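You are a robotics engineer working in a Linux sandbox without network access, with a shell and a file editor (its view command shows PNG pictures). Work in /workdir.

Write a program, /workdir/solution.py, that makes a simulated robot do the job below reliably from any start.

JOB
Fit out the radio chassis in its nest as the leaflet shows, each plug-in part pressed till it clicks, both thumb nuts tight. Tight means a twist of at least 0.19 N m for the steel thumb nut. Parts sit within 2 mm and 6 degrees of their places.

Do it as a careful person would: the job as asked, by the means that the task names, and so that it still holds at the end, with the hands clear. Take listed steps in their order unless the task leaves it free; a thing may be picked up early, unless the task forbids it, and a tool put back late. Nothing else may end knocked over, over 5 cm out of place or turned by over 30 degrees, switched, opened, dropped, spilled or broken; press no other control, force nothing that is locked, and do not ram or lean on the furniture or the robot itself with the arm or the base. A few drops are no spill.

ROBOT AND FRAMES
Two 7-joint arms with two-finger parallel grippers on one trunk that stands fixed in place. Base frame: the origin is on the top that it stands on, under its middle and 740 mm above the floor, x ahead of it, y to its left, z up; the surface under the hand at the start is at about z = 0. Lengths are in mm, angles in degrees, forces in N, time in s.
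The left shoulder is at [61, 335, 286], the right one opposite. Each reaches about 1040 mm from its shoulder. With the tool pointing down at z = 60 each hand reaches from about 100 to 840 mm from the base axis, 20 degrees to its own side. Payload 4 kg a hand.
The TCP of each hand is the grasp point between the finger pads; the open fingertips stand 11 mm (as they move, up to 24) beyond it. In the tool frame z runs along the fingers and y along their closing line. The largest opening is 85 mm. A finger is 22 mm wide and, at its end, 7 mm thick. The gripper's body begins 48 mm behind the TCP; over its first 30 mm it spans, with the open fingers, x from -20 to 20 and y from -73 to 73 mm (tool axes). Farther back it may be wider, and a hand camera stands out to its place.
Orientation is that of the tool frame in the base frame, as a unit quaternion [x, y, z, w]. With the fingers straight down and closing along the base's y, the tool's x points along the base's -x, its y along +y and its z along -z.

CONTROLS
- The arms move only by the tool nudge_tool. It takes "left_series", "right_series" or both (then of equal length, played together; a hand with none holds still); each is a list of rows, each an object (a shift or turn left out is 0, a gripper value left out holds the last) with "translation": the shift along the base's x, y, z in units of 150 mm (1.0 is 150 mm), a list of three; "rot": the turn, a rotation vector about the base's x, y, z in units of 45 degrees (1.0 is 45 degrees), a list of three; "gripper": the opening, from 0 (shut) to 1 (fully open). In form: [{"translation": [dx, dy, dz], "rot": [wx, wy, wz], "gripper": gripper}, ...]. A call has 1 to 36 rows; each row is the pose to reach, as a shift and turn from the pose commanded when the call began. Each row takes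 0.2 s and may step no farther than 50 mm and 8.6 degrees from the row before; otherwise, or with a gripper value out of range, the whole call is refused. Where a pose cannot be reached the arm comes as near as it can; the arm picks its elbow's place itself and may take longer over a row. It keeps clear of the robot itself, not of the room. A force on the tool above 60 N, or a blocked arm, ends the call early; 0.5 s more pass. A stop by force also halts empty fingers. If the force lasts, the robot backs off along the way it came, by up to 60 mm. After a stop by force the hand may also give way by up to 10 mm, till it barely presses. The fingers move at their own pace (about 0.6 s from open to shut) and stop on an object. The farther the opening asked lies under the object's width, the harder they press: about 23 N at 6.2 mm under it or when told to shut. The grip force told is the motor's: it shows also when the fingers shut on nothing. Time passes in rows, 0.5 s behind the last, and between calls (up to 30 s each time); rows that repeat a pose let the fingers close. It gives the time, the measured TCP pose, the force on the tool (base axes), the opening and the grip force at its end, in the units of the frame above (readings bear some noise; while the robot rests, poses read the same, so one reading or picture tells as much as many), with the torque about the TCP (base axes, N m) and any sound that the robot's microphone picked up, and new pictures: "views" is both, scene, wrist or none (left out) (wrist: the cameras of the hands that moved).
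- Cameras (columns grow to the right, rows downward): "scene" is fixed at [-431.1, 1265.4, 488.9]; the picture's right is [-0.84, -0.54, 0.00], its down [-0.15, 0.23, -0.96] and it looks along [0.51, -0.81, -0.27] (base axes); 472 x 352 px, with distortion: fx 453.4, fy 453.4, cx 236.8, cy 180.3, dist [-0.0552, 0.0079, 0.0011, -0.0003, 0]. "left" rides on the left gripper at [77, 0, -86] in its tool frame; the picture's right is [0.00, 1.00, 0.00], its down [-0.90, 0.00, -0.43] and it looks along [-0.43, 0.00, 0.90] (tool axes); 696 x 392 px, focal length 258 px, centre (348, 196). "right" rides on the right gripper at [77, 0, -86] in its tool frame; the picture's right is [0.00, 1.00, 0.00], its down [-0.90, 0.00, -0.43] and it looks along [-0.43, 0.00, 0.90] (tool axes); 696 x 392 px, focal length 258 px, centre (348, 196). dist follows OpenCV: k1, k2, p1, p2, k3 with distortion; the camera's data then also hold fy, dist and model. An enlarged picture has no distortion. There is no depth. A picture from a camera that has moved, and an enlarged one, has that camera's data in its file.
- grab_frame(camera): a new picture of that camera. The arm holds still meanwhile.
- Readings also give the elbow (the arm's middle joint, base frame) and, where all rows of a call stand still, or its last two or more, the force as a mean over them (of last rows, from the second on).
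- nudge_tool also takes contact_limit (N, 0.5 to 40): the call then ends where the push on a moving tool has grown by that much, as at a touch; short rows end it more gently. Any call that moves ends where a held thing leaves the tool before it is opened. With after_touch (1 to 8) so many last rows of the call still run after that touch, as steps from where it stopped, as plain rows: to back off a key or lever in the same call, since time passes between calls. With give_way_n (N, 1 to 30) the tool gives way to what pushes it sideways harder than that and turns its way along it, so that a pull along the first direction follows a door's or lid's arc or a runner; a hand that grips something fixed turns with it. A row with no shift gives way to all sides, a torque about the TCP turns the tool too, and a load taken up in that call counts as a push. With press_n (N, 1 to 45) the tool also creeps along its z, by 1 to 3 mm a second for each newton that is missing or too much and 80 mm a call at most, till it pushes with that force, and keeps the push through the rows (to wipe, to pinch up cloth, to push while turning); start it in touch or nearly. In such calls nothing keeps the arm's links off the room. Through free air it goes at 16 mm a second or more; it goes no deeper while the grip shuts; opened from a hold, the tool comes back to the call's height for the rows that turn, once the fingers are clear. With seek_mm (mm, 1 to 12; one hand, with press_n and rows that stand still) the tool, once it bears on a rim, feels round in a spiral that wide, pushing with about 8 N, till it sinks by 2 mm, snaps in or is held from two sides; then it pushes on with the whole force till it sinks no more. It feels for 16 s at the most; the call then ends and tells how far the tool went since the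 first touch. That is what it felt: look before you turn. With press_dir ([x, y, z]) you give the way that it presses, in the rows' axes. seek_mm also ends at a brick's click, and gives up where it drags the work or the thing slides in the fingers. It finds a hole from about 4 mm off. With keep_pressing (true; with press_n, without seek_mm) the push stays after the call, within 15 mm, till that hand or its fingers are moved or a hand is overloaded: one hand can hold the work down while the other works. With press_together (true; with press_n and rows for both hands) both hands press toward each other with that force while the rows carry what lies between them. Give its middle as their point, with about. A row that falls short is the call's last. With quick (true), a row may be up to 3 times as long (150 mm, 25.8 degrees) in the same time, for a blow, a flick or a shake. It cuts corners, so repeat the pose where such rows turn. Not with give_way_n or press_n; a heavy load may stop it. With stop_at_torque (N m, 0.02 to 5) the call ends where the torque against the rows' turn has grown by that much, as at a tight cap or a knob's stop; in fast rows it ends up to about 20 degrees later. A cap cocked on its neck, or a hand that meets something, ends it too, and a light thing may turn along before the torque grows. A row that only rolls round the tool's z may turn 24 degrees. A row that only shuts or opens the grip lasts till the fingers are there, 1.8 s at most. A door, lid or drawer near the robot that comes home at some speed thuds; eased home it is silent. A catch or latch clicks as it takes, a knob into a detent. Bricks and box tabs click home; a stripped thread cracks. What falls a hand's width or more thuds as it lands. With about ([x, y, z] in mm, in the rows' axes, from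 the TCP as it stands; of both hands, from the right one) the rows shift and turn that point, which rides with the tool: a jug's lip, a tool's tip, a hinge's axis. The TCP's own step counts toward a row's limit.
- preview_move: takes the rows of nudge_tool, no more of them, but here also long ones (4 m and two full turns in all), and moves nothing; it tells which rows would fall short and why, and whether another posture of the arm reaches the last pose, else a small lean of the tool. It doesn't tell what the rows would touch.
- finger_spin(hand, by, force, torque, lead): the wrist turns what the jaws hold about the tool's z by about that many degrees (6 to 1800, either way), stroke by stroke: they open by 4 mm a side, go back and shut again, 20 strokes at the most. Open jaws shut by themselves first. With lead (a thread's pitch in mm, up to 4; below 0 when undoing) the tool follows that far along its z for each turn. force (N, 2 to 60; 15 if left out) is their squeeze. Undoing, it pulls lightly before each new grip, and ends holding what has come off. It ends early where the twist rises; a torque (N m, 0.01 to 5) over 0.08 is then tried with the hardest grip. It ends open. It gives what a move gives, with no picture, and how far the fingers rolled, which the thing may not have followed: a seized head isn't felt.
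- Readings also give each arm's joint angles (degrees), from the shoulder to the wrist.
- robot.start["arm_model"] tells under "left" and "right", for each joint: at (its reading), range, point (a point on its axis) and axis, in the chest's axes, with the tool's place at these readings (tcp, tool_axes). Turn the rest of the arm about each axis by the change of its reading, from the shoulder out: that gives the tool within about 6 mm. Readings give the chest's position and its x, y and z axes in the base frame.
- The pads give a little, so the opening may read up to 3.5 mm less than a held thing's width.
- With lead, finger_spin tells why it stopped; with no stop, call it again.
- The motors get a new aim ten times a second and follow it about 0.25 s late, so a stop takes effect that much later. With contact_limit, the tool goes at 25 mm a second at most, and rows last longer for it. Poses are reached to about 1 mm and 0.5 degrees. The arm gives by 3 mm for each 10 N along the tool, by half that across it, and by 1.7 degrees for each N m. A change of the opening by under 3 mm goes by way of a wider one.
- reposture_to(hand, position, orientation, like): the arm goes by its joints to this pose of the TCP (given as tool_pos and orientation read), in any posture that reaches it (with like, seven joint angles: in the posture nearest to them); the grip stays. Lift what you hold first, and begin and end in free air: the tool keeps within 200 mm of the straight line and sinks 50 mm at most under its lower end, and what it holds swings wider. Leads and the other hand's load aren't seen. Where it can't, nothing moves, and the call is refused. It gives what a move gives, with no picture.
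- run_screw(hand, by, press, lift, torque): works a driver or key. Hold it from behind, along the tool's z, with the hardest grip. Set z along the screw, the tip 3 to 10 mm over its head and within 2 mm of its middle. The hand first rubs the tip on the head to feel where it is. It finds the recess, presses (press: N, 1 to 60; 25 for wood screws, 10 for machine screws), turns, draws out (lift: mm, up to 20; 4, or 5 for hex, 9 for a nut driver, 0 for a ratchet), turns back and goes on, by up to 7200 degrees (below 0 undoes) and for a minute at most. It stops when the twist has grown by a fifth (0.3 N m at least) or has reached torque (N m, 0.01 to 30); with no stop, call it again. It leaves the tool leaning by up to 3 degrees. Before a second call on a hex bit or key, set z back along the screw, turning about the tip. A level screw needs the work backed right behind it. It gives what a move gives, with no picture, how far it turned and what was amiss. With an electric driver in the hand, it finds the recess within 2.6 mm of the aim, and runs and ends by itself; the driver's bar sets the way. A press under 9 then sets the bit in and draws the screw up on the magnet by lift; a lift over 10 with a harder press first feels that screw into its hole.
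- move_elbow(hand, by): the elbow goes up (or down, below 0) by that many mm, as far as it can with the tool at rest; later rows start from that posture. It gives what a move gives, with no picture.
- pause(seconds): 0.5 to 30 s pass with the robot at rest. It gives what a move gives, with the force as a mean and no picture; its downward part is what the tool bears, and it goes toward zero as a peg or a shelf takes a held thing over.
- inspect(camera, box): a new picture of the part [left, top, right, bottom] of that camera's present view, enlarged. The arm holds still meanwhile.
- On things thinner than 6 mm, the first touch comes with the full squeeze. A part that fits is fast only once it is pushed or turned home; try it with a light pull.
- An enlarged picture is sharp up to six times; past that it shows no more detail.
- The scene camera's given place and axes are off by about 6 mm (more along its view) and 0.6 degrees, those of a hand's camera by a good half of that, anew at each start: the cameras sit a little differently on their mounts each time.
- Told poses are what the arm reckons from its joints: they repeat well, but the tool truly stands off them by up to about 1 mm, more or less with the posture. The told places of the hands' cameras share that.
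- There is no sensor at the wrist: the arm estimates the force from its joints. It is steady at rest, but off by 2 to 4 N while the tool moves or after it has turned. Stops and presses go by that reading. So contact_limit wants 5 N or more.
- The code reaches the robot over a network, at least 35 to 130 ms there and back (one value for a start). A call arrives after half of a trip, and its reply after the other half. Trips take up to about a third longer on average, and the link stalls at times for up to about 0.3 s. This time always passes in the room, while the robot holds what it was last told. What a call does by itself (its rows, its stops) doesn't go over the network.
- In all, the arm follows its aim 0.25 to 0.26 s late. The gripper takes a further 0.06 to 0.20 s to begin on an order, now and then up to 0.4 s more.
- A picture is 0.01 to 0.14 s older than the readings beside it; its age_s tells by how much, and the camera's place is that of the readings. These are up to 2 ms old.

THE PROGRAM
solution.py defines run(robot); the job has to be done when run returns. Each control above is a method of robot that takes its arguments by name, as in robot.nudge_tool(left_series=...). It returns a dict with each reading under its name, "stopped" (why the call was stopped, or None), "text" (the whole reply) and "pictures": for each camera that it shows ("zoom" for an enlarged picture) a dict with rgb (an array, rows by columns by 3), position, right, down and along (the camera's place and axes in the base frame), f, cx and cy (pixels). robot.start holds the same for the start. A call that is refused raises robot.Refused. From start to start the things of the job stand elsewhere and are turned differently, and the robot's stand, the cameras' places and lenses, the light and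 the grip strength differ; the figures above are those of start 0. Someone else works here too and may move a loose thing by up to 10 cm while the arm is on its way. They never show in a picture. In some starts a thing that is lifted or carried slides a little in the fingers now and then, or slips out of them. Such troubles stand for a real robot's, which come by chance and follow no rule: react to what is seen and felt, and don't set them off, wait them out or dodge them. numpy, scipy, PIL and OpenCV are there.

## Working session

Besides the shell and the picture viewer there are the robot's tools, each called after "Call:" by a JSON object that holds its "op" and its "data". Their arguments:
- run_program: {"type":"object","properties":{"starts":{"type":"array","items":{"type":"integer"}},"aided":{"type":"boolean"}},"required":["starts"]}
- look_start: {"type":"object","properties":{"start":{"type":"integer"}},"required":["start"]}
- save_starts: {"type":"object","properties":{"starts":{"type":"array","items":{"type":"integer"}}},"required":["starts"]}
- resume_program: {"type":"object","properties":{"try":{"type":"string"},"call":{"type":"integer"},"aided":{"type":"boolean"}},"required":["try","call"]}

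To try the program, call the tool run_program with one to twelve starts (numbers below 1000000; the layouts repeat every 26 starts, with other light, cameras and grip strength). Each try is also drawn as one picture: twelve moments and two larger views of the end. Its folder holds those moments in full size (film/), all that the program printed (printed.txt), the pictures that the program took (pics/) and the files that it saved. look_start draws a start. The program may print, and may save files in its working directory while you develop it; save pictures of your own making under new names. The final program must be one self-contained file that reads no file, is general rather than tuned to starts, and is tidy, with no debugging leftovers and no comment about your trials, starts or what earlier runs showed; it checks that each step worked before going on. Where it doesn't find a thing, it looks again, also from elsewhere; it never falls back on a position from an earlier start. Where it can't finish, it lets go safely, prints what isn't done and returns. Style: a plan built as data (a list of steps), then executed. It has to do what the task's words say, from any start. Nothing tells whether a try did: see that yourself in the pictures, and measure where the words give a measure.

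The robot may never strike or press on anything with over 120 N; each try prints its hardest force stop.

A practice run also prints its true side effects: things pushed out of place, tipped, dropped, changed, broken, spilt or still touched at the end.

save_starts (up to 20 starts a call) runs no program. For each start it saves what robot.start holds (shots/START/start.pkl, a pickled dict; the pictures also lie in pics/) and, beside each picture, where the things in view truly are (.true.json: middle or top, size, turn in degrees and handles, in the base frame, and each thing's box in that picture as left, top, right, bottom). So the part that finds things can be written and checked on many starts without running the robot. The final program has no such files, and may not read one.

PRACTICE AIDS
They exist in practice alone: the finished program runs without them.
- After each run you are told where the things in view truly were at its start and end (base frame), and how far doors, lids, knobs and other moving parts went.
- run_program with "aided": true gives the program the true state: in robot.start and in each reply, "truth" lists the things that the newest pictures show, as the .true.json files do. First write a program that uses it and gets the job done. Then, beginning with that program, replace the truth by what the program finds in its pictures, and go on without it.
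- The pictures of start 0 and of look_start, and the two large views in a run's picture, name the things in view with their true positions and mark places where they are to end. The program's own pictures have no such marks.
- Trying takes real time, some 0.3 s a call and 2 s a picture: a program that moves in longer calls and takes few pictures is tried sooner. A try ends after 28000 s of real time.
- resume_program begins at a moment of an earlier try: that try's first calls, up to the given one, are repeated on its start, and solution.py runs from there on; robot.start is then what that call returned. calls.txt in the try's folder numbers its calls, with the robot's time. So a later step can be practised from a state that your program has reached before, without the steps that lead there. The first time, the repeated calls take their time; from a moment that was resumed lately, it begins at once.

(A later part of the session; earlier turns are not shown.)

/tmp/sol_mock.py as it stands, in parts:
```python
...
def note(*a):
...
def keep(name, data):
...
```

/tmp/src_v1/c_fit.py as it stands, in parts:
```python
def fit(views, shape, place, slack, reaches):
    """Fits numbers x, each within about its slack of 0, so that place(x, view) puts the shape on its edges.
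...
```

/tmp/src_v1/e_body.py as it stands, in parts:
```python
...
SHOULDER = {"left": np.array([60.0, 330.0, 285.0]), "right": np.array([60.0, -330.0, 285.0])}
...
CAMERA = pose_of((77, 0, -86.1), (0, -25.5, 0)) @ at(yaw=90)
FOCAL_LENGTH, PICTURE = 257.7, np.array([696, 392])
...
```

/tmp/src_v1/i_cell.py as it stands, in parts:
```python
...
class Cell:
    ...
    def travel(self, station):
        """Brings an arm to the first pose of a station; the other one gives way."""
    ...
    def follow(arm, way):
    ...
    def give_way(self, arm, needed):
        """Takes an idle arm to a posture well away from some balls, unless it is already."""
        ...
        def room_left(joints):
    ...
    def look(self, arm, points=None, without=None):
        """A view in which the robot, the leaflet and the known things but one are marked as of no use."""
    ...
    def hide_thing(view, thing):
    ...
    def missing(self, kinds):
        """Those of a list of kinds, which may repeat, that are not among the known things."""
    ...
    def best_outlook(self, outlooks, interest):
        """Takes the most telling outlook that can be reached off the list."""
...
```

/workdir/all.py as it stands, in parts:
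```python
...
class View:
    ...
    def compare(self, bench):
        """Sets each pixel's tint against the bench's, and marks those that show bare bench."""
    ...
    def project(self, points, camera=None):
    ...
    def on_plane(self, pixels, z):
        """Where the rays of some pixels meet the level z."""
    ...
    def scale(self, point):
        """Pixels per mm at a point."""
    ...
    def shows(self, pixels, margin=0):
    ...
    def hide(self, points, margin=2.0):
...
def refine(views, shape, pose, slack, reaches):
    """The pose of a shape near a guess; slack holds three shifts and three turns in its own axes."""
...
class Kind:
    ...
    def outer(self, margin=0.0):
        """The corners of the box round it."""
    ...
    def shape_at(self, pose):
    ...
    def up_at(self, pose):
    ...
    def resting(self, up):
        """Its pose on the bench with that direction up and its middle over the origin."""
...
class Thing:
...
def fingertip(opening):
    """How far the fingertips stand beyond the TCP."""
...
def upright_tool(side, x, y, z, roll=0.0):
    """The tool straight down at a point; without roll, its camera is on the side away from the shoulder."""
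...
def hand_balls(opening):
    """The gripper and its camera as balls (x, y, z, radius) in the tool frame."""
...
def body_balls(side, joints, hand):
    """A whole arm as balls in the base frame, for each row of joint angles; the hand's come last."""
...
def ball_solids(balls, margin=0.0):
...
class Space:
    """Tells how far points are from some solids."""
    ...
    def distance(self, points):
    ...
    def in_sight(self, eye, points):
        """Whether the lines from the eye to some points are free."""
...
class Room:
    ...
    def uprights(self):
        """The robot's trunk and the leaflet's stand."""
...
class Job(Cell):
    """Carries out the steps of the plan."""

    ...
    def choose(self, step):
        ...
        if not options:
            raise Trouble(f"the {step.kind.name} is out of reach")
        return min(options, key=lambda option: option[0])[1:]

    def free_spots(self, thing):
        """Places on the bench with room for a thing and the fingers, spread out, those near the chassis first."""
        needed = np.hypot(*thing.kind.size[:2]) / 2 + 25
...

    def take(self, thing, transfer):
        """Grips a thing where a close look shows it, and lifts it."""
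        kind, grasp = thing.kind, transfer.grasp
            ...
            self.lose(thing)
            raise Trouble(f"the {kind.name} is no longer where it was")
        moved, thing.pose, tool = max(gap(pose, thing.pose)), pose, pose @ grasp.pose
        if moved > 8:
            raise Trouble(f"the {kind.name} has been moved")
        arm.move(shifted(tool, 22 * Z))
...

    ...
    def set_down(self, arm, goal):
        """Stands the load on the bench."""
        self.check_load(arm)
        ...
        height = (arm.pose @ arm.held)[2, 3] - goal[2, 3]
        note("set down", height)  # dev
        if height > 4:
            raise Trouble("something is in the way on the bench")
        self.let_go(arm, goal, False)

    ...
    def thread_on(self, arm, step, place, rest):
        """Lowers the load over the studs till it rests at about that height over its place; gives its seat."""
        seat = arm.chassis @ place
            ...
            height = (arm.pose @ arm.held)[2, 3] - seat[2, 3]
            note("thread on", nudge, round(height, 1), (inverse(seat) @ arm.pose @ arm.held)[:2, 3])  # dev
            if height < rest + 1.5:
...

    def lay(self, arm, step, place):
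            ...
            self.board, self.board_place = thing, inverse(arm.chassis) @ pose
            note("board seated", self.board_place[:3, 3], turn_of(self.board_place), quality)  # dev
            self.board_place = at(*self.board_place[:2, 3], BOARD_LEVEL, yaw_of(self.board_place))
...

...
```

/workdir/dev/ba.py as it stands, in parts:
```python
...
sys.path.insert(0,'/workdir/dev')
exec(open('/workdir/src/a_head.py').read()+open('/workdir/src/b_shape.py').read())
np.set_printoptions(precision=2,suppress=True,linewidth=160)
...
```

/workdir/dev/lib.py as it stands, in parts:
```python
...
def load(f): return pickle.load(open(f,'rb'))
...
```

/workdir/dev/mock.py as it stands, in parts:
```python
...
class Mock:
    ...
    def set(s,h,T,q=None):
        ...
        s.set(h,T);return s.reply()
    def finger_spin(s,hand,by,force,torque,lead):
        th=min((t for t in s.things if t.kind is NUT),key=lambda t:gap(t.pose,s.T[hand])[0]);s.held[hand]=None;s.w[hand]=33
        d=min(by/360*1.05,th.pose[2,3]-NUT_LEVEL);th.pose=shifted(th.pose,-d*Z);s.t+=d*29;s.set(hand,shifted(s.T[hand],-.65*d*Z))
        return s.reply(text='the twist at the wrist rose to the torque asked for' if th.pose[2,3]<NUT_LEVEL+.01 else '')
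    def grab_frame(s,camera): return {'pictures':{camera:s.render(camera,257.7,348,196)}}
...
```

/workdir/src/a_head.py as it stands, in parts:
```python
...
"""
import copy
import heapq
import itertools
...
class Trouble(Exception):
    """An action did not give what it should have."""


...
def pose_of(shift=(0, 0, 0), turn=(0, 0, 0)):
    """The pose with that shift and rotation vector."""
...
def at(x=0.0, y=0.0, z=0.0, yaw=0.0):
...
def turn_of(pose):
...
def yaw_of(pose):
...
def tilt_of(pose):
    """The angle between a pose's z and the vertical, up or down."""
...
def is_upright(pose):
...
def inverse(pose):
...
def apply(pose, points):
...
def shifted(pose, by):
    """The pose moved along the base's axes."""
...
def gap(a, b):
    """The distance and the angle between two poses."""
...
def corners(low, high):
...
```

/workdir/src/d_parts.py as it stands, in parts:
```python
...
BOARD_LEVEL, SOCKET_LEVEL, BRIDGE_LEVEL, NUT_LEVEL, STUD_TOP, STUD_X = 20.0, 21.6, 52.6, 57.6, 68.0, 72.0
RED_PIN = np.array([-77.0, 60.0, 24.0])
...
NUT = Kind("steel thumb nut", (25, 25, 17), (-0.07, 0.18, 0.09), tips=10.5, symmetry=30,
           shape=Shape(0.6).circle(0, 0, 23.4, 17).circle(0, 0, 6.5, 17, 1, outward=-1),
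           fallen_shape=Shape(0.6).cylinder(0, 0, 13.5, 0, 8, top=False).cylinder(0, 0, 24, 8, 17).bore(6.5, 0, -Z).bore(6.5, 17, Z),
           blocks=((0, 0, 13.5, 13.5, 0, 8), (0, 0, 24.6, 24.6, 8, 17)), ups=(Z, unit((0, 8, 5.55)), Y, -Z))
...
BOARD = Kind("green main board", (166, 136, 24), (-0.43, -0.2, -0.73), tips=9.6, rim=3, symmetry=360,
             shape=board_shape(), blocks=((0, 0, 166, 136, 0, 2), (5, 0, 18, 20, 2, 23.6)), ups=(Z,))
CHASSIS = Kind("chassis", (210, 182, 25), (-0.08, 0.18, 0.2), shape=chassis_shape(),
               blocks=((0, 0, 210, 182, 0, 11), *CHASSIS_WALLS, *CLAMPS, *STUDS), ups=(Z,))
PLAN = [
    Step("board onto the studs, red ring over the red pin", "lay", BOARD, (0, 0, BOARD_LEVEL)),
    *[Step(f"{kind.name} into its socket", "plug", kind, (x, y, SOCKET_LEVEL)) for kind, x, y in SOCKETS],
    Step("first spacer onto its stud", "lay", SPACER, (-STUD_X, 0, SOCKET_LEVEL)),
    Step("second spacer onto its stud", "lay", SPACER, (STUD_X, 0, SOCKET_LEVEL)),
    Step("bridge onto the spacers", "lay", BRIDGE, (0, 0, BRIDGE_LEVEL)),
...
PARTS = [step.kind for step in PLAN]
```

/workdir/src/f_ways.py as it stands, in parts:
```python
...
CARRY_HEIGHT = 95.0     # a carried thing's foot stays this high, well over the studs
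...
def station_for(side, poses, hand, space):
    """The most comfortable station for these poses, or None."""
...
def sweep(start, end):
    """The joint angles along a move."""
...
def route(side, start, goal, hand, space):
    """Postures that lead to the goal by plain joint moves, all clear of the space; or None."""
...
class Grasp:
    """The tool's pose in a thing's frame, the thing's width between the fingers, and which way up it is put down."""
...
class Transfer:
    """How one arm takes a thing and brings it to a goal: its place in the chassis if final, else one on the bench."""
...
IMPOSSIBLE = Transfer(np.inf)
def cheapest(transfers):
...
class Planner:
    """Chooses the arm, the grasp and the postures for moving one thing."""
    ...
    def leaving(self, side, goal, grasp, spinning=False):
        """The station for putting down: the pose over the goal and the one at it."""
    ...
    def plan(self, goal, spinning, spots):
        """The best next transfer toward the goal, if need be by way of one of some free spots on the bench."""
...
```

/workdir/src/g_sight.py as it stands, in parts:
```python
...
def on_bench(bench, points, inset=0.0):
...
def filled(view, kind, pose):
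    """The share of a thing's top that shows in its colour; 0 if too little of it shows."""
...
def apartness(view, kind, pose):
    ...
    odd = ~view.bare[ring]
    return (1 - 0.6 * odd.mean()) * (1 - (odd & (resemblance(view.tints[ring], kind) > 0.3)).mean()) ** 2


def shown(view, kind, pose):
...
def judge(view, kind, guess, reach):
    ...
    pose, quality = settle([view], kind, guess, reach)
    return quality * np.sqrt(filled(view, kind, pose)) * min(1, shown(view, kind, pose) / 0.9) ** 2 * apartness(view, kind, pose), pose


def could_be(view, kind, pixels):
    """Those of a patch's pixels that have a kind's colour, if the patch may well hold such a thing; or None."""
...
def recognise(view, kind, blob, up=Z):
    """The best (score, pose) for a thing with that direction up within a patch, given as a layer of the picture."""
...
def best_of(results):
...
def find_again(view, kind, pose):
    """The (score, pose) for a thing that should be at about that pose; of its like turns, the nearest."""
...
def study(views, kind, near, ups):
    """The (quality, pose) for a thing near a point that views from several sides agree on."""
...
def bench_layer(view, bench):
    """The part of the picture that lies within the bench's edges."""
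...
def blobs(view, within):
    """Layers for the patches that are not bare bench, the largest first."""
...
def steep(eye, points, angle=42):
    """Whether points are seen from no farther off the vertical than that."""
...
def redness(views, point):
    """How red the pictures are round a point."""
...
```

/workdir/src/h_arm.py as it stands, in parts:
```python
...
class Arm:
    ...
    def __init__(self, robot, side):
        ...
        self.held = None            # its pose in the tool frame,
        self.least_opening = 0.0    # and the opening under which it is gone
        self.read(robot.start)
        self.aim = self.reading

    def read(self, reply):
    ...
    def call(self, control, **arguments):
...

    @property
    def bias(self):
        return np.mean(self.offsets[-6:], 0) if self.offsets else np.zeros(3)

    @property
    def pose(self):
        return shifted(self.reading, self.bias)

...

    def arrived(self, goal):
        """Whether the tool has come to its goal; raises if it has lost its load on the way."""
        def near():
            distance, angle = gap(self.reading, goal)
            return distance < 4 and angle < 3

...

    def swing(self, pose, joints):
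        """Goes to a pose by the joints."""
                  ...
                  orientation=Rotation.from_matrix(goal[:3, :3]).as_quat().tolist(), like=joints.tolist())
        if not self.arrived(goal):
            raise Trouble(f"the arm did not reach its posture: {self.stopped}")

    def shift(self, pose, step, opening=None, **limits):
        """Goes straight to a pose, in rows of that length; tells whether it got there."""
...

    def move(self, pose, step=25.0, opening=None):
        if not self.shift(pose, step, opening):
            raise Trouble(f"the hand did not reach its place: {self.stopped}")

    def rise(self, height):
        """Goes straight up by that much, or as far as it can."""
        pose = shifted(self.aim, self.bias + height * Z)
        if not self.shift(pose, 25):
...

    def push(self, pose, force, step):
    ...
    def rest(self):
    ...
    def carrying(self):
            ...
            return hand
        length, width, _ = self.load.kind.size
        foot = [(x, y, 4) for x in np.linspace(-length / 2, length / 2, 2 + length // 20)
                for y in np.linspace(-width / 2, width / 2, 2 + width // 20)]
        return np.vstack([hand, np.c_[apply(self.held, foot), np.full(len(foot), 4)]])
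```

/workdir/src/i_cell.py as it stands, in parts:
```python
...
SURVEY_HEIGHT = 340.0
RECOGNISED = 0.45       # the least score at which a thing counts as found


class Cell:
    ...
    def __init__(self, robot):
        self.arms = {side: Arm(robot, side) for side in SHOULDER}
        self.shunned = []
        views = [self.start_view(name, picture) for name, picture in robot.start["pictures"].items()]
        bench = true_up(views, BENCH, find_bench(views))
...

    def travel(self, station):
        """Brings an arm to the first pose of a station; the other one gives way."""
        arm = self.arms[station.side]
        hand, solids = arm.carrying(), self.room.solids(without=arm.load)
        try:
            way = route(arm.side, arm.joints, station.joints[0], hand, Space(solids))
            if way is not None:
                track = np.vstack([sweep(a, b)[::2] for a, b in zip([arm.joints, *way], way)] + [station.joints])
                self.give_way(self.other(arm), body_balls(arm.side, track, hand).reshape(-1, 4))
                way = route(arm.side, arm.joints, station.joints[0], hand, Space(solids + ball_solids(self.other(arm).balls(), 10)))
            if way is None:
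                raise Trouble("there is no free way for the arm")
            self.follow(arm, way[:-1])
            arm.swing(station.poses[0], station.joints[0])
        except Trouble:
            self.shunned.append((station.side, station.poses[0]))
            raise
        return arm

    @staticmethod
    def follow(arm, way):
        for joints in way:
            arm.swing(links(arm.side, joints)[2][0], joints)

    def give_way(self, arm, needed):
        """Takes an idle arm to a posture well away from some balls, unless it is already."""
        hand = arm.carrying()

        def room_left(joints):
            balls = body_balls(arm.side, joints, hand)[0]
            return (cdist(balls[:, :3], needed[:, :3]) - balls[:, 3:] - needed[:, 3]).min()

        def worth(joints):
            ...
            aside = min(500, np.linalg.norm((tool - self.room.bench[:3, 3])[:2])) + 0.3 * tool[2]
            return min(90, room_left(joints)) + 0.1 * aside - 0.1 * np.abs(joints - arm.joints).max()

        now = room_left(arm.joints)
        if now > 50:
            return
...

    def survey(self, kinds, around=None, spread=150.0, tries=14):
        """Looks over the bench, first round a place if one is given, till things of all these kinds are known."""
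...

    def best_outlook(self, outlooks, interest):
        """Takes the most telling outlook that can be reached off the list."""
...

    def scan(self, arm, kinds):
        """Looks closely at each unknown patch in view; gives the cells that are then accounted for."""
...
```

View /workdir/pics/m.png

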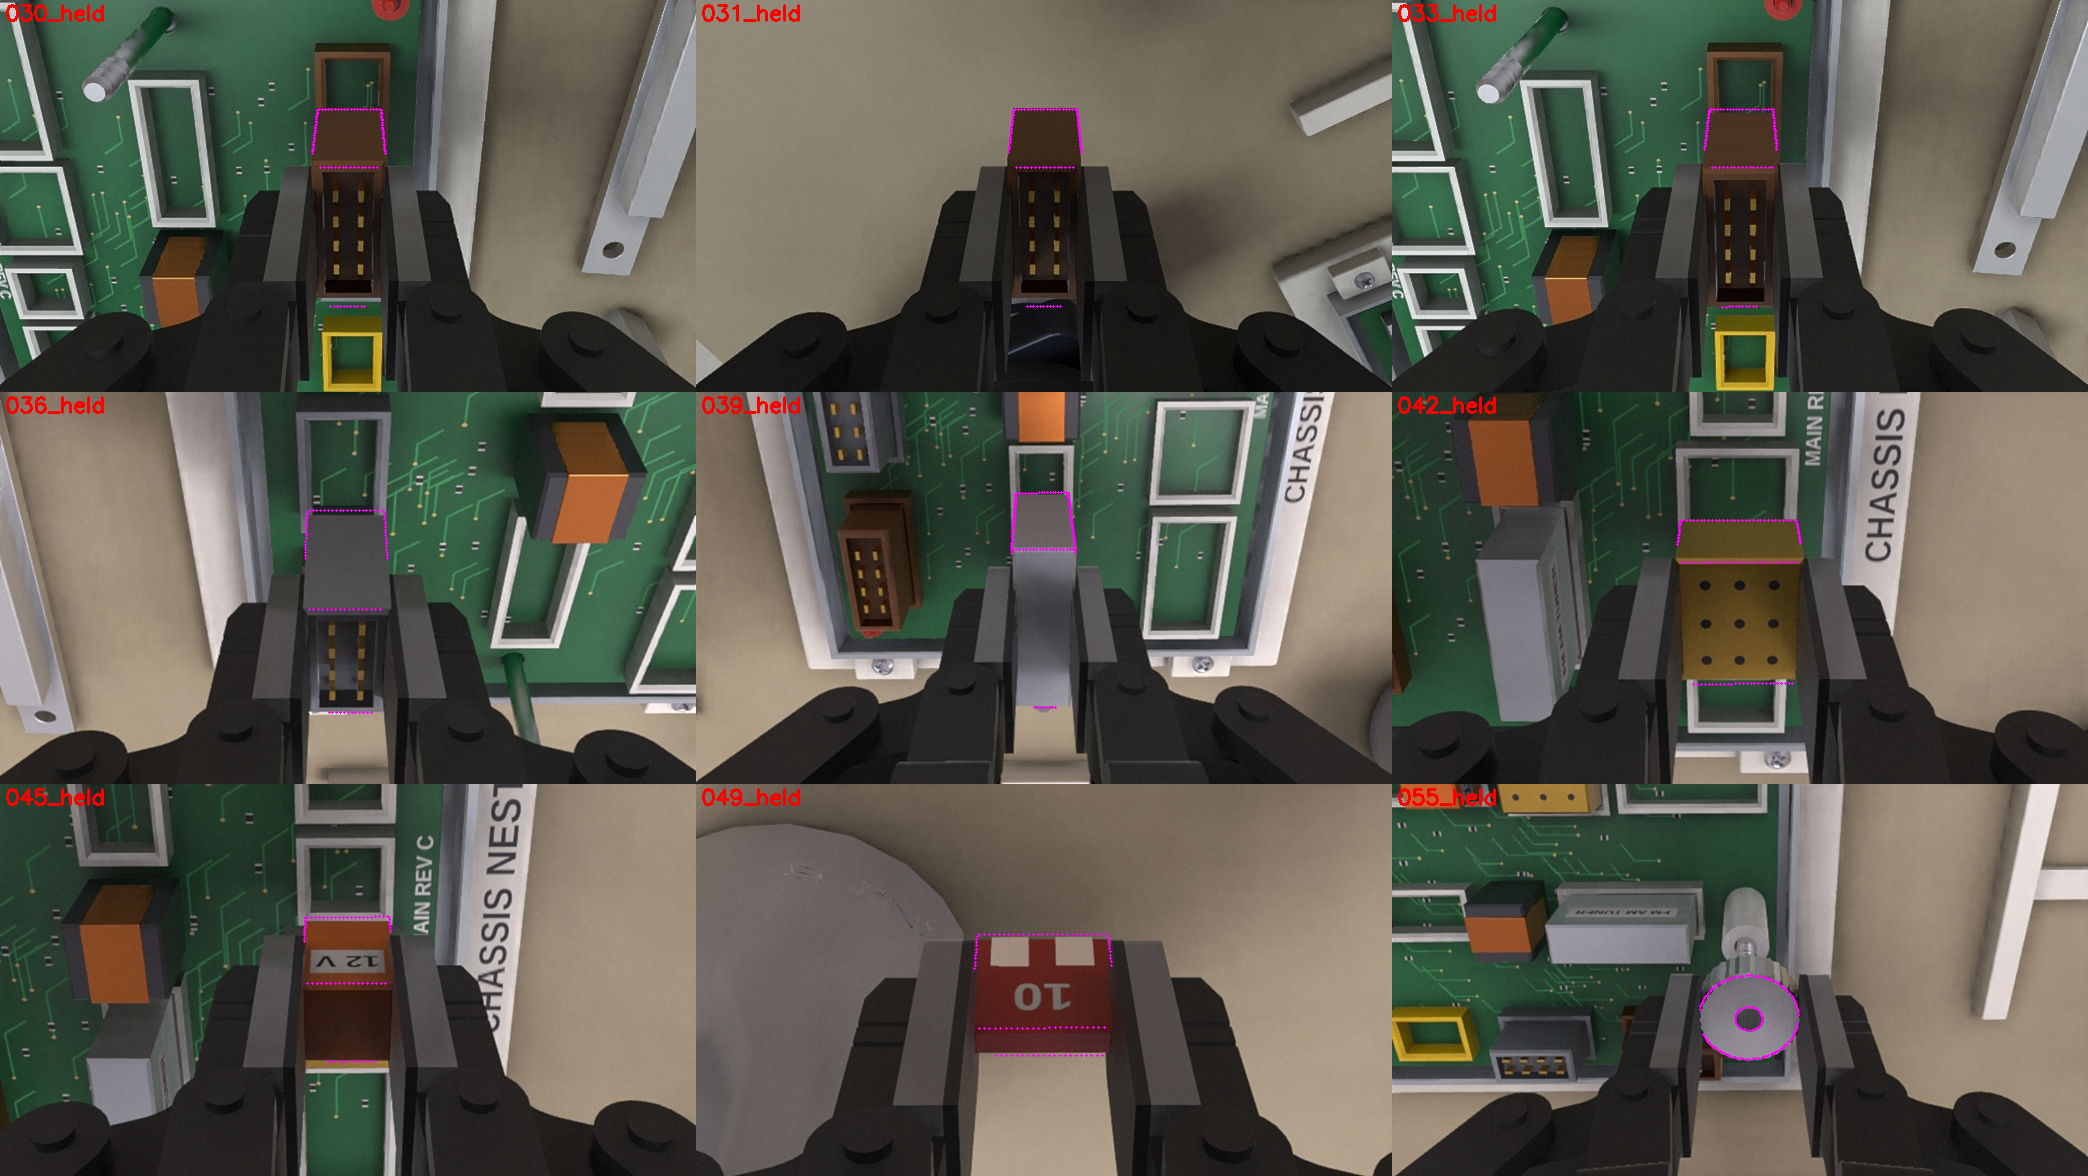

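```bash
cd /workdir && cat dev/v1.py; python3 - <<'EOF'
def edit(path):
    global s,P
    P=path;s=open(path).read()
def rep(a,b):
    global s
    assert s.count(a)==1,(a,s.count(a))
    s=s.replace(a,b)
def span(a,b,new):
    global s
    i=s.index(a);j=s.index(b,i) if b else len(s);s=s[:i]+new+s[j:]
def save(): open(P,'w').write(s)

edit('src/a_head.py')
rep('''    """An action did not give what it should have."""
''','''    """An action did not give what it should have; it may be tried again."""


class Failure(Exception):
    """The job cannot go on."""
''')
save()

edit('src/h_arm.py')
rep("return distance < 4 and angle < 3","return distance < 2.5 and angle < 2.5")
rep('''        if not self.arrived(goal):
            raise Trouble(f"the arm did not reach its posture: {self.stopped}")''','''        if not self.arrived(goal) and (self.stopped or not self.shift(pose, 25)):
            raise Trouble(f"the arm did not reach its posture: {self.stopped}")''')
rep('''    def move(self, pose, step=25.0, opening=None):
        if not self.shift(pose, step, opening):
''','''    def move(self, pose, step=25.0):
        if not self.shift(pose, step) and (self.stopped or not self.shift(pose, step)):
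''')
rep('''    @property
    def dropped(self):''','''    @property
    def commanded(self):
        return shifted(self.aim, self.bias)

    @property
    def dropped(self):''')
rep("shifted(self.aim, self.bias + height * Z)","shifted(self.commanded, height * Z)")
rep('''        self.least_opening = 0.0    # and the opening under which it is gone
''','''        self.misfit = None          # how far off that it showed when it was gripped,
        self.least_opening = 0.0    # and the opening under which it is gone
''')
rep('''    def arrived(self, goal):''','''    @property
    def clicked(self):
        """Whether a part has been heard to latch, and not to come loose since."""
        return [sound for sound in self.sounds if sound != "thud"][-1:] in (["snap"], ["click"])

    def arrived(self, goal):''')
rep('''        length, width, _ = self.load.kind.size
        foot = [(x, y, 4) for x in np.linspace(-length / 2, length / 2, 2 + length // 20)
                for y in np.linspace(-width / 2, width / 2, 2 + width // 20)]
        return np.vstack([hand, np.c_[apply(self.held, foot), np.full(len(foot), 4)]])''','''        length, width, _ = self.load.kind.size
        foot = [(x, y, 4) for x in np.linspace(-length / 2, length / 2, 2 + length // 20)
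                for y in np.linspace(-width / 2, width / 2, 2 + width // 20)]
        return np.vstack([hand, np.c_[apply(self.held, foot), np.full(len(foot), 4)]])

    def slid(self, by):
        """The load's pose in the tool frame after a shift and a turn about the point where it is gripped."""
        grip = at(z=fingertip(self.opening) - 5)
        return grip @ pose_of(by[:3], by[3:]) @ inverse(grip) @ self.held

    def view_load(self):
        """A close view of the load, and how far it seems to have slid."""
        kind = self.load.kind
        view = self.picture(apply(self.pose @ self.held, kind.outer(25))).compare(self.bench)
        slide, quality = fit([view], kind.shape_at(self.load.pose), lambda x, _: self.pose @ self.slid(x),
                             (1.5, 0.2, 3, 0.3, 5, 0.3), (4, 3, 2, 1.4, 1, 0.6, 0.4))
        note("in hand", kind.name, slide, quality)  # dev
        keep("held", (view, kind.name, self.pose, self.held, self.opening))  # dev
        return view, slide''')
save()

edit('src/g_sight.py')
rep("> 0.3)).mean()) ** 2","> 0.3)).mean()) ** 3")
rep("min(1, shown(view, kind, pose) / 0.9) ** 2","min(1, shown(view, kind, pose) / 0.9) ** 2")
save()

edit('src/i_cell.py')
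rep('''RECOGNISED = 0.45       # the least score at which a thing counts as found
''','''POSSIBLE, LIKELY, SURE = 0.3, 0.42, 0.6     # scores for how well a thing shows in a picture
''')
rep('''        self.shunned = []
''','''        self.shunned = []           # the hands and poses that have led to trouble
        self.disturbed = set()      # the kinds of which a thing may have fallen over
        self.mistaken = []          # the kinds and places that a closer look has ruled out
        self.last_place = None      # where a thing was last lost
''')
span('    def travel(self, station):','    @staticmethod\n    def follow','''    def travel(self, station):
        """Brings an arm to the first pose of a station; the other one gives way, and farther if that is not enough."""
        arm = self.arms[station.side]
        for berth in (50, 200):
            try:
                self.follow(arm, self.clear_way(arm, station, berth)[:-1])
                arm.swing(station.poses[0], station.joints[0])
                return arm
            except Trouble as trouble:
                note("travel trouble", berth, trouble)  # dev
                if arm.dropped or arm.stopped or berth > 50:
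                    if not arm.dropped:
                        self.shun(station)
                    raise

    def shun(self, station):
        self.shunned.append((station.side, station.poses[0]))

    def clear_way(self, arm, station, berth):
        """Postures that lead to a station, after the other arm has made that much room."""
        other, hand, solids = self.other(arm), arm.carrying(), self.room.solids(without=arm.load)
        way = route(arm.side, arm.joints, station.joints[0], hand, Space(solids))
        if way is not None:
            track = np.vstack([sweep(a, b)[::2] for a, b in zip([arm.joints, *way], way)] + [station.joints])
            self.give_way(other, body_balls(arm.side, track, hand).reshape(-1, 4), berth)
            way = route(arm.side, arm.joints, station.joints[0], hand, Space(solids + ball_solids(other.balls(), 10)))
        if way is None:
            raise Trouble("there is no free way for the arm")
        return way

''')
rep('''    def give_way(self, arm, needed):
        """Takes an idle arm to a posture well away from some balls, unless it is already."""''','''    def give_way(self, arm, needed, berth):
        """Takes an idle arm to a posture that far or more from some balls, unless it is there already."""''')
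rep("min(90, room_left(joints))","min(berth + 40, room_left(joints))")
rep("if now > 50:","if now > berth:")
span('    def survey(self','    def best_outlook','''    def loose(self, kind=None):
        return [thing for thing in self.room.things if not thing.fitted and kind in (None, thing.kind)]

    def lose(self, thing):
        """Forgets where a thing is."""
        self.room.things.remove(thing)
        self.disturbed.add(thing.kind)
        self.last_place = thing.pose[:3, 3]

    def ups_of(self, kind):
        return kind.ups if kind in self.disturbed else (Z,)

    def locate(self, kind):
        """The loose things of a kind, looked for and examined as far as needed."""
        for _ in range(2):
            for _ in range(5):
                complete = self.survey([part for part in PARTS if part is kind], self.last_place)
                if all([self.examine(thing) for thing in self.loose(kind) if thing.certainty < SURE]):
                    break
            if complete and self.loose(kind):
                return self.loose(kind)
            for thing in self.loose():
                self.room.things.remove(thing)
            self.mistaken.clear()
            self.survey(PARTS)
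        if not self.loose(kind):
            raise Failure(f"the {kind.name} is nowhere to be seen")
        return self.loose(kind)

    def survey(self, kinds, around=None, spread=150.0):
        """Looks over the bench, first round a place if one is given; tells whether things of all these kinds are then known."""
        interest = np.ones(len(self.cells))
        if around is not None:
            interest = 0.01 + np.exp(-0.5 * (np.linalg.norm((self.cells - around)[:, :2], axis=1) / spread) ** 2)
        outlooks = list(self.outlooks)
        for _ in range(14):
            if not self.missing(kinds):
                break
            station, covered = self.best_outlook(outlooks, interest)
            try:
                arm = self.travel(station)
            except Trouble:
                continue
            arm.rest()
            interest *= np.where(self.scan(arm), 0.01, np.where(covered, 0.4, 1))
        return not self.missing(kinds)

''')
span('    def scan(self',None,'''    def sought(self):
        """The kinds that an unknown patch may be: at first the chassis, then those that are not all fitted."""
        fitted = [thing.kind for thing in self.room.things if thing.fitted]
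        return [kind for kind in dict.fromkeys(PARTS) if fitted.count(kind) < PARTS.count(kind)] if fitted else self.missing([CHASSIS])

    def scan(self, arm):
        """Looks closely at each unknown patch in view; gives the cells that are then accounted for."""
        view = self.look(arm)
        within, unclear = bench_layer(view, self.room.bench), np.zeros_like(view.hidden)
        while (blob := next(iter(blobs(view, within & (unclear == 0))), None)) is not None:
            pixels = np.argwhere(blob)[:, ::-1]
            whole = ((pixels > 3) & (pixels < PICTURE - 4)).all()
            thing = None
            if whole and steep(view.eye, view.on_plane(pixels.mean(0), 0), 50) and any(could_be(view, kind, pixels) for kind in self.sought()):
                thing = self.identify(arm, view, blob)
            if thing and self.admit(thing):
                self.hide_thing(view, thing)
            else:
                unclear |= cv2.dilate(blob.astype(np.uint8), np.ones((3, 3)))
        pixels = view.project(self.cells)
        plain = cv2.erode((within & view.bare & (view.hidden == 0)).astype(np.uint8), np.ones((9, 9)))
        bare = view.shows(pixels) & (view.read(plain, pixels) > 0)
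        self.seen_bare |= bare
        note("scan", [kind.name[:8] for kind in self.missing(PARTS)])  # dev
        return (Space(self.room.solids()[3:]).distance(self.cells + 5 * Z) < 0) | bare & steep(view.eye, self.cells)

    def identify(self, arm, view, blob):
        """The thing that a patch shows in an enlarged picture, or None."""
        pixels = np.argwhere(blob)[:, ::-1]
        room = 14 * view.scale(view.on_plane(pixels.mean(0), 0))
        close = self.look(arm, view.on_plane(corners(pixels.min(0) - room, pixels.max(0) + room), 0))
        layer = view.read(cv2.dilate(blob.astype(np.uint8), np.ones((5, 5))), view.project(close.on_plane(close.pixels(), 0))) > 0
        results = [(*recognise(close, kind, layer, up), kind) for kind in self.sought() for up in self.ups_of(kind)]
        results = [(score * shown(close, kind, pose) ** 3, pose, kind) for score, pose, kind in results if score and not any(
            kind is other and np.linalg.norm(kind.middle(pose) - place) < 15 for other, place in self.mistaken)]
        score, pose, kind = best_of(results + [(0.0, None, None)])
        note("identify", view.on_plane(pixels.mean(0), 10), [(k.name[:8], round(s, 2)) for s, _, k in sorted(results, key=lambda r: -r[0])[:4] if s > 0.02])  # dev
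        keep("blob", (close, layer, [(s, p, k.name) for s, p, k in results]))  # dev
        if kind in self.disturbed:
            return Thing(kind, pose, min(score, 0.9 * SURE)) if score > POSSIBLE else None
        return Thing(kind, pose, score) if score > LIKELY else None

    def admit(self, thing):
        """Adds a thing to the room; if there would be too many of its kind, it has to outdo the least certain one."""
        if not self.missing([CHASSIS, *PARTS]).count(thing.kind):
            rival = min(self.loose(thing.kind), key=lambda other: other.certainty)
            if rival.certainty >= thing.certainty:
                return False
            self.room.things.remove(rival)
        self.room.things.append(thing)
        return True

    def views_round(self, arm, thing, height):
        """Close views of a thing from four sides, as far as the arm gets there, with the tool at about that height."""
        views, space, sight = [], Space(self.room.solids()), Space(self.room.uprights())
        middle, steps = thing.kind.middle(thing.pose), np.linspace(-0.35, 0.35, 5) * height
        shifts = sorted(itertools.product(steps, steps, (height, height + 50)), key=np.linalg.norm)
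        for roll in sorted((-135, -45, 45, 135), reverse=bool(arm.joints[6] > 0)):
            poses = (upright_tool(arm.side, *middle * [1, 1, 0] + shift, roll) @ at(-10) for shift in shifts)
            stations = (station_for(arm.side, [pose], hand_balls(85), space) for pose in poses
                        if sight.in_sight((pose @ CAMERA)[:3, 3], middle[None]).all())
            station = next((station for station in stations if station and station.cost < 8), None)
            if station:
                with contextlib.suppress(Trouble):
                    self.travel(station).grip(85)
                    views.append(self.look(arm, apply(thing.pose, thing.kind.outer(8)), without=thing))
        return views

    def examine(self, thing):
        """Makes sure of what a thing is and which way up it lies; forgets it if it is something else."""
        kind, middle, views = thing.kind, thing.kind.middle(thing.pose), []
        if len(kind.ups) > 1:
            for arm in sorted(self.arms.values(), key=lambda arm: abs(gap(thing.pose, at(*SHOULDER[arm.side]))[0] - 500)):
                views += self.views_round(arm, thing, 75) if len(views) < 3 else []
        quality, pose = study(views, kind, middle, self.ups_of(kind)) if views else (1.0, thing.pose)
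        note("examine", kind.name, len(views), "views", quality, pose is not None and (kind.up_at(pose), kind.middle(pose)), "was", kind.up_at(thing.pose), middle)  # dev
        keep("study", (views, kind.name, thing.pose, pose))  # dev
        if quality < 0.45:
            self.room.things.remove(thing)
            self.mistaken.append((kind, middle))
            return False
        thing.pose, thing.certainty = pose, 1.0
        return True

    def calibrate(self, arm, chassis):
        """Finds how the camera sits on the hand, and the chassis's exact place, from views of it from all round."""
        views = self.views_round(arm, chassis, 170)
        if len(views) < 3:
            raise Trouble("the chassis cannot be seen from enough sides")

        def fit_from(start):
            def place(x, view):
                return view.pose @ inverse(view.told @ pose_of(start + x[3:6], x[6:9])) @ chassis.pose @ at(x[0], x[1], 0, x[2])

            x, quality = fit(views, CHASSIS.shape, place, (10, 10, 3, 4, 4, 6, 0.5, 0.5, 0.5), (16, 12, 8, 8, 6, 4, 3, 2, 1.5, 1, 0.6, 0.4))
            note("calibrate", start, x, quality)  # dev
            return quality, pose_of(start + x[3:6], x[6:9]), chassis.pose @ at(x[0], x[1], 0, x[2])

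        quality, mount, pose = best_of(fit_from(z * Z) for z in (0, -6, 6))
        if quality < 0.65:
            raise Trouble("the chassis does not show clearly")
        for view in views:
            view.pose = view.told @ mount
        arm.mount, self.wide_views = mount, []
        chassis.pose = arm.chassis = max((pose, pose @ at(yaw=180)), key=lambda pose: redness(views, apply(pose, RED_PIN)))
        note("chassis", chassis.pose[:3, 3], yaw_of(chassis.pose), [redness(views, apply(p, RED_PIN)) for p in (pose, pose @ at(yaw=180))])  # dev
''')
save()
edit('src/a_head.py');rep('import copy\n','import contextlib\nimport copy\n');save()
EOF
cat > src/j_job.py <<'EOF'


# ---------------------------------------------------------------- the job

NUDGES = [(0, 0), (0, 0), (1.3, 0), (-1.3, 0), (0, 1), (0, -1)]     # where to try if a part does not go in
NUT_RISE = 6.6          # a nut rests this far over its seat before it is turned
NUT_TORQUE = 0.22       # N m, a little over what counts as tight


class Job(Cell):
    """Carries out the steps of the plan."""

    def __init__(self, robot):
        super().__init__(robot)
        self.chassis = None
        self.board_place = None     # where the board has come to lie, in the chassis's frame

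    def persist(self, action, tries):
        """Repeats an action till it gives a result; after a trouble the hands are freed first."""
        reason = "it takes too many moves"
        for _ in range(tries):
            try:
                if result := action():
                    return result
            except Trouble as trouble:
                note("TROUBLE", trouble)  # dev
                reason = str(trouble)
                self.free_hands()
        raise Failure(reason)

    def prepare(self):
        """Finds the chassis, trues up both cameras on it, and looks for the parts."""
        self.room.things.clear()
        if not self.survey([CHASSIS], self.room.bench[:3, 3], 100):
            raise Trouble("the chassis is nowhere to be seen")
        self.chassis = self.room.things[0]
        self.chassis.fitted = True
        for arm in sorted(self.arms.values(), key=lambda arm: gap(arm.pose, self.chassis.pose)[0]):
            self.calibrate(arm, self.chassis)
        self.survey(PARTS)
        keep("room", (self.room.bench, self.room.leaflet, [(t.kind.name, t.pose) for t in self.room.things], self.cells, self.seen_bare))  # dev
        return True

    def do(self, step):
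        """Brings a part into its place, and then makes sure that it holds there."""
        insert, secure = {"lay": (self.lay, self.check_laid), "plug": (self.plug, self.press_home),
                          "screw": (self.start_nut, self.tighten)}[step.action]
        arm, thing, tool = self.persist(lambda: self.bring(step, insert), 14)
        self.persist(lambda: secure(arm, thing, tool), 6)

    def bring(self, step, insert):
        """Moves a part once; if that is into its place, gives the arm, the part and the tool's pose there."""
        goal = self.chassis.pose @ at(*step.place)
        transfer = cheapest(self.planner(thing).plan(goal, step.action == "screw", self.free_spots(thing))
                            for thing in self.locate(step.kind))
        if transfer is IMPOSSIBLE:
            for thing in self.loose(step.kind):
                self.lose(thing)
            raise Trouble(f"the {step.kind.name} is out of reach")
        note("STEP", step.title, transfer.take.side, "pitch", round(tilt_of(transfer.take.poses[0])), round(tilt_of(transfer.leave.poses[0])), "cost", round(transfer.cost), "final", transfer.final, transfer.thing.pose[:3, 3], step.kind.up_at(transfer.thing.pose))  # dev
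        arm = self.take(transfer)
        self.travel(transfer.leave)
        if not transfer.final:
            return self.set_down(arm, transfer.goal, transfer.leave)
        insert(arm, inverse(self.chassis.pose) @ transfer.goal)
        return arm, transfer.thing, transfer.thing.pose @ inverse(arm.held)

    def planner(self, thing):
        return Planner(self.room, thing, self.shunned, {side: arm.joints for side, arm in self.arms.items()})

    def free_spots(self, thing):
        """Places on the bench with room for a thing and the fingers, spread out, those near the chassis first."""
        needed = np.hypot(*thing.kind.size[:2]) / 2 + 25
        taken = self.cells[~self.seen_bare & (np.linalg.norm(self.cells - thing.pose[:3, 3], axis=1) > needed - 15)]
        free = ((cdist(self.cells, taken).min(1) > needed - 5) & on_bench(self.room.bench, self.cells, needed + 20)
                & (Space(self.room.solids(without=thing)[1:]).distance(self.cells + 5 * Z) > needed))
        spots = []
        for cell in sorted(self.cells[free], key=lambda cell: np.linalg.norm(cell - self.chassis.pose[:3, 3])):
            if all(np.linalg.norm(cell - spot) > 70 for spot in spots):
                spots.append(cell)
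        return spots[:20]

    # taking and putting down

    def take(self, transfer):
        """Grips a thing where a close look shows it, and lifts it."""
        thing, kind, grasp = transfer.thing, transfer.thing.kind, transfer.grasp
        arm = self.travel(transfer.take)
        arm.grip(grasp.width + 12)
        view = self.look(arm, apply(thing.pose, kind.outer(10)), without=thing)
        score, pose = find_again(view, kind, thing.pose)
        note("hover", kind.name, score, filled(view, kind, pose), (pose - thing.pose)[:3, 3], gap(pose, thing.pose)[1])  # dev
        keep("hover", (view, kind.name, thing.pose, pose))  # dev
        if score < POSSIBLE:
            self.abandon(transfer, "is no longer where it was")
        moved, thing.pose, tool = max(gap(pose, thing.pose)), pose, pose @ grasp.pose
        if moved > 8:
            thing.certainty = min(score, SURE)
            raise Trouble(f"the {kind.name} has been moved")
        arm.move(shifted(tool, 22 * Z))
        if arm.feel(tool, 7, 3):
            self.abandon(transfer, "leaves no room for the fingers")
        arm.grip(0)
        if abs(arm.opening - grasp.width) > 2.5:
            arm.grip(max(arm.opening + 6, grasp.width + 12))
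            self.abandon(transfer, "was not between the fingers")
        miss = inverse(arm.pose) @ tool
        arm.load, arm.held = thing, pose_of(miss[:3, 3] * [1, 0, 1], turn_of(miss) * Y) @ inverse(grasp.pose)
        arm.least_opening = max(0.5 * arm.opening, arm.opening - 4)
        arm.misfit = arm.view_load()[1] if kind.size[0] < 100 else np.zeros(6)
        if tilt_of(tool) > 12:
            arm.rise(22)
        arm.shift(shifted(arm.commanded, (transfer.take.poses[3] - transfer.take.poses[2])[:3, 3] - (arm.commanded - tool)[2, 3] * Z), 25)
        return arm

    def abandon(self, transfer, reason):
        self.shun(transfer.take)
        self.lose(transfer.thing)
        raise Trouble(f"the {transfer.thing.kind.name} {reason}")

    @staticmethod
    def check_load(arm):
        """Looks at the load, and corrects how it is held if it has slid; gives the view."""
        view, slide = arm.view_load()
        slide -= arm.misfit
        note("slide", slide)  # dev
        if arm.load.kind.size[0] > 100 or np.abs(slide[[0, 2, 4]] / [0.8, 1.2, 2]).max() > 1:
            note("SLID")  # dev
            arm.held = arm.slid(slide)
        return view

    @staticmethod
    def let_go(arm, pose, fitted):
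        """Opens the fingers, bearing down a little so that they do not lift the thing, and draws them off."""
        thing, arm.load = arm.load, None
        thing.pose, thing.fitted = pose, fitted
        arm.shift(shifted(arm.commanded, -1.0 * fitted * Z), 25, arm.opening + 6)
        arm.rise(max(35, CARRY_HEIGHT - pose[2, 3]))

    def set_down(self, arm, goal, station):
        """Stands the load on the bench."""
        thing = arm.load
        self.check_load(arm)
        tool = goal @ inverse(arm.held)
        arm.move(shifted(tool, 38 * Z))
        arm.feel(shifted(tool, 6 * Z), 6, 4)
        arm.feel(shifted(tool, -5 * Z), 6, 1.5)
        height = (arm.pose @ arm.held)[2, 3] - goal[2, 3]
        note("set down", height)  # dev
        if height > 5:
            self.shun(station)
            raise Trouble("something is in the way on the bench")
        if not is_upright(thing.pose):
            thing.certainty = LIKELY
        self.let_go(arm, goal, False)

    def free_hands(self):
        """Raises the hands; a load goes back to where it was taken from, or to a free spot."""
        for arm in sorted(self.arms.values(), key=lambda arm: arm.load is not None):
            for _ in range(6):
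                with contextlib.suppress(Trouble):
                    arm.rest()
                    if arm.dropped:
                        thing, arm.load = arm.load, None
                        thing.pose = arm.pose @ arm.held
                        self.lose(thing)
                    arm.rise(max(3, 135 - arm.pose[2, 3]))
                    if arm.load:
                        self.put_back(arm)
                    break

    def put_back(self, arm):
        thing, grasp = arm.load, Grasp(inverse(arm.held), arm.opening, arm.load.kind.up_at(arm.load.pose))
        planner = self.planner(thing)
        rests = [at(*spot[:2], 0, yaw) @ thing.kind.resting(grasp.up) for spot in self.free_spots(thing)[:8] for yaw in range(0, 360, 45)]
        leaves = [(rest, planner.leaving(arm.side, rest, grasp)) for rest in [thing.pose, *rests]]
        transfer = cheapest(Transfer(leave.cost + 10 * (rest is not thing.pose), goal=rest, leave=leave) for rest, leave in leaves if leave)
        if transfer is IMPOSSIBLE:
            raise Trouble("there is no place to put the part down")
        self.travel(transfer.leave)
        self.set_down(arm, transfer.goal, transfer.leave)

    # fitting

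    @staticmethod
    def lower(arm, seat, tool, force, step, firm=True):
        """Goes down toward a tool pose till it meets that force; gives the load's height over its seat."""
        (arm.feel if firm else arm.push)(tool, force, step)
        return (arm.pose @ arm.held)[2, 3] - seat[2, 3]

    def plug(self, arm, place):
        """Presses the load into its socket, till it clicks or the fingers can press no harder."""
        kind = arm.load.kind
        arm.move(shifted(arm.chassis @ place @ inverse(arm.held), 35 * Z))
        view = self.check_load(arm)
        for thing in self.room.things:
            if thing.fitted and thing.kind not in (BOARD, CHASSIS):
                view.hide(apply(thing.pose, thing.kind.outer()), 1)
        view.hide(apply(arm.pose @ arm.held, kind.outer()), 1.5)
        board, quality = refine([view], BOARD.shape, arm.chassis @ self.board_place, (0.7, 0.7, 0.3, 0.1, 0.1, 0.2), (1.5, 1, 0.6, 0.4))
        note("board", (inverse(arm.chassis @ self.board_place) @ board)[:3, 3], quality)  # dev
        seat = board @ at(z=-BOARD_LEVEL) @ place
        for nudge in NUDGES:
            tool = seat @ at(*nudge) @ inverse(arm.held)
            arm.move(shifted(tool, (kind.rim + 2.5) * Z), 12)
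            arm.sounds.clear()
            for force in (9, 14, 19, 23):
                height = self.lower(arm, seat, shifted(tool, -9 * Z), force, 1, force < 10)
                note("plug", nudge, force, round(height, 1), (inverse(seat) @ arm.pose @ arm.held)[:2, 3], arm.sounds)  # dev
                if arm.clicked or force > 20 and height < kind.rim - 2.5:
                    return self.let_go(arm, seat, True)
                if height > kind.rim - (1.1 if force < 10 else 2.0):
                    break
        raise Trouble(f"the {kind.name} does not go into its socket")

    @staticmethod
    def height_seen(arm, thing, guesses):
        """How far a part stands over its seat, by a close look."""
        view, shape = arm.picture(apply(thing.pose, thing.kind.outer(10))), thing.kind.shape.above(thing.kind.rim + 3)
        quality, pose = best_of(refine([view], shape, shifted(thing.pose, z * Z), (0.3, 0.3, 2, 0.01, 0.01, 0.3), (2, 1.4, 1, 0.6, 0.4))[::-1]
                                for z in guesses)
        note("seated", thing.kind.name, pose[2, 3] - thing.pose[2, 3], quality, arm.sounds)  # dev
        keep("seated", (view, thing.kind.name, thing.pose))  # dev
        return pose[2, 3] - thing.pose[2, 3]

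    def press_home(self, arm, thing, tool):
        """Unless a part has clicked and shows right down in its socket, presses on its top with the shut fingers."""
        if self.height_seen(arm, thing, (0, 4.5)) < 2 and arm.clicked:
            return True
        lowest = np.array([-10 * np.sign(round(tool[2, 0], 1)), 0, fingertip(0)])
        touch = shifted(tool, apply(thing.pose, thing.kind.size[2] * Z) - apply(tool, lowest))
        arm.grip(0)
        arm.move(shifted(touch, 12 * Z))
        for force in (12, 18, 24, 32):
            arm.push(shifted(touch, -14 * Z), force, 1)
            height = arm.pose[2, 3] - touch[2, 3]
            note("PRESS", force, height, arm.sounds)  # dev
            if arm.clicked and height < 1.5:
                break
        arm.rise(60)
        if not arm.clicked or height > 1.5:
            raise Trouble(f"the {thing.kind.name} does not click into its socket")
        return True

    def thread_on(self, arm, place, rest):
        """Lowers the load over the studs till it rests at about that height over its place; gives its seat."""
        seat = arm.chassis @ place
        above = STUD_TOP + 3 - seat[2, 3]
        arm.move(shifted(seat @ inverse(arm.held), (above + 5) * Z))
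        self.check_load(arm)
        for nudge in NUDGES:
            tool = seat @ at(*nudge) @ inverse(arm.held)
            arm.move(shifted(tool, above * Z), 12)
            for level, force, step in ((max(rest + 2, above - 10), 6, 1.5), (rest + 2, 7, 3), (rest - 5, 7, 1.5)):
                height = self.lower(arm, seat, shifted(tool, level * Z), force, step)
                if arm.stopped:
                    break
            note("thread on", nudge, round(height, 1), (inverse(seat) @ arm.pose @ arm.held)[:2, 3])  # dev
            if height < rest + 1.5:
                return seat
        raise Trouble(f"the {arm.load.kind.name} does not go over the studs")

    def lay(self, arm, place):
        self.let_go(arm, self.thread_on(arm, place, 0), True)

    def check_laid(self, arm, thing, tool):
        """Makes sure that a part lies right down, and notes exactly where the board lies."""
        if thing.kind is BOARD:
            view = arm.picture(apply(thing.pose, BOARD.outer(4)))
            pose, quality = refine([view], BOARD.shape, thing.pose, (1, 1, 3, 1, 1, 1), (2, 1.4, 1, 0.6, 0.4))
            place = inverse(arm.chassis) @ pose
            note("board seated", place[:3, 3], turn_of(place), quality)  # dev
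            self.board_place, height = at(*place[:2, 3], BOARD_LEVEL, yaw_of(place)), place[2, 3] - BOARD_LEVEL
        else:
            height = self.height_seen(arm, thing, (0, 4.5))
        if height > 2.5:
            raise Trouble(f"the {thing.kind.name} does not lie right down")
        return True

    def start_nut(self, arm, place):
        arm.load.pose = self.thread_on(arm, place, NUT_RISE)
        arm.load.fitted, arm.load, self.nut_height = True, None, NUT_RISE

    def tighten(self, arm, thing, tool):
        """Turns a nut on by up to three turns; tells whether it is then tight, and right down."""
        def spin(by, torque, lead):
            reply = arm.call("finger_spin", hand=arm.side, by=by, force=15, torque=torque, lead=lead)
            arm.aim = arm.reading
            note("spun", arm.pose[:3, 3] - tool[:3, 3], [l for l in reply["text"].split("\n") if not l.startswith(("left", "right", "chest", "t:"))])  # dev
            return "torque asked" in reply["text"]

        if arm.pose[2, 3] > tool[2, 3] + 15:
            arm.grip(NUT.size[0] + 12)
            arm.move(shifted(tool, (self.nut_height + 2) * Z))
        tight = spin(1080, NUT_TORQUE if self.nut_height > 1.2 else 0.2, 1.0)
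        self.nut_height = np.clip(self.height_seen(arm, thing, (0, 3, 6)), 0, NUT_RISE)
        arm.move(shifted(arm.pose, tool[:3, 3] + (self.nut_height + 2) * Z - arm.pose[:3, 3]))
        if tight and self.nut_height < 1.5:
            spin(120, 0.3, 0.0)
            arm.rise(40)
            return True
        return False


def run(robot):
    """Works through the plan; if a step cannot be done, lets go safely and tells what is left."""
    job, left = None, list(PLAN)
    try:
        job = Job(robot)
        job.persist(job.prepare, 3)
        while left:
            job.do(left[0])
            left.pop(0)
    except (Trouble, Failure) as reason:
        print(f"Stopped: {reason}. Not done: " + "; ".join(step.title for step in left))
    if job:
        job.free_hands()
    if not left:
        print("All parts are fitted and both thumb nuts are tight.")
EOF
./build.sh plain_run && cd dev && time python3 mock.py 024_start2 && ./lg.sh ../../tmp/mock_024_start2 | grep -v identify | head -150
```

```text
from lib import *
for f in [f for a in sys.argv[1:] for f in sorted(glob.glob(f'/workdir/runs/{a}*/*_seated.pkl'))]:
    (v,n,seat),tr=kept(f);k=KINDS[n]
    sh=copy.copy(k.shape);sh.rows=sh.rows[sh.rows[:,2]>k.rim+3] if k is not BRIDGE else sh.rows
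    r=[refine([v],sh,shifted(seat,z*Z),(.2,.2,3,.01,.01,.2),(2,1.4,1,.6,.4)) for z in (0,4.5)]
    t=[t for t in tr or [] if t['name']==n];t=min(t,key=lambda t:np.linalg.norm(t['centre'][:2]-seat[:2,3])) if t else None
    print(f.split('/')[-2][:12],f[-14:-11],n[:12].ljust(12),[(round(float((p-seat)[2,3]),1),round(float(q),2)) for p,q in r],t and round(t['centre'][2]-k.size[2]/2-seat[2,3],1))
Still running in the background as job /tmp/bash_jobs.1000/8ef3f3926e05 (pid 5648).
```

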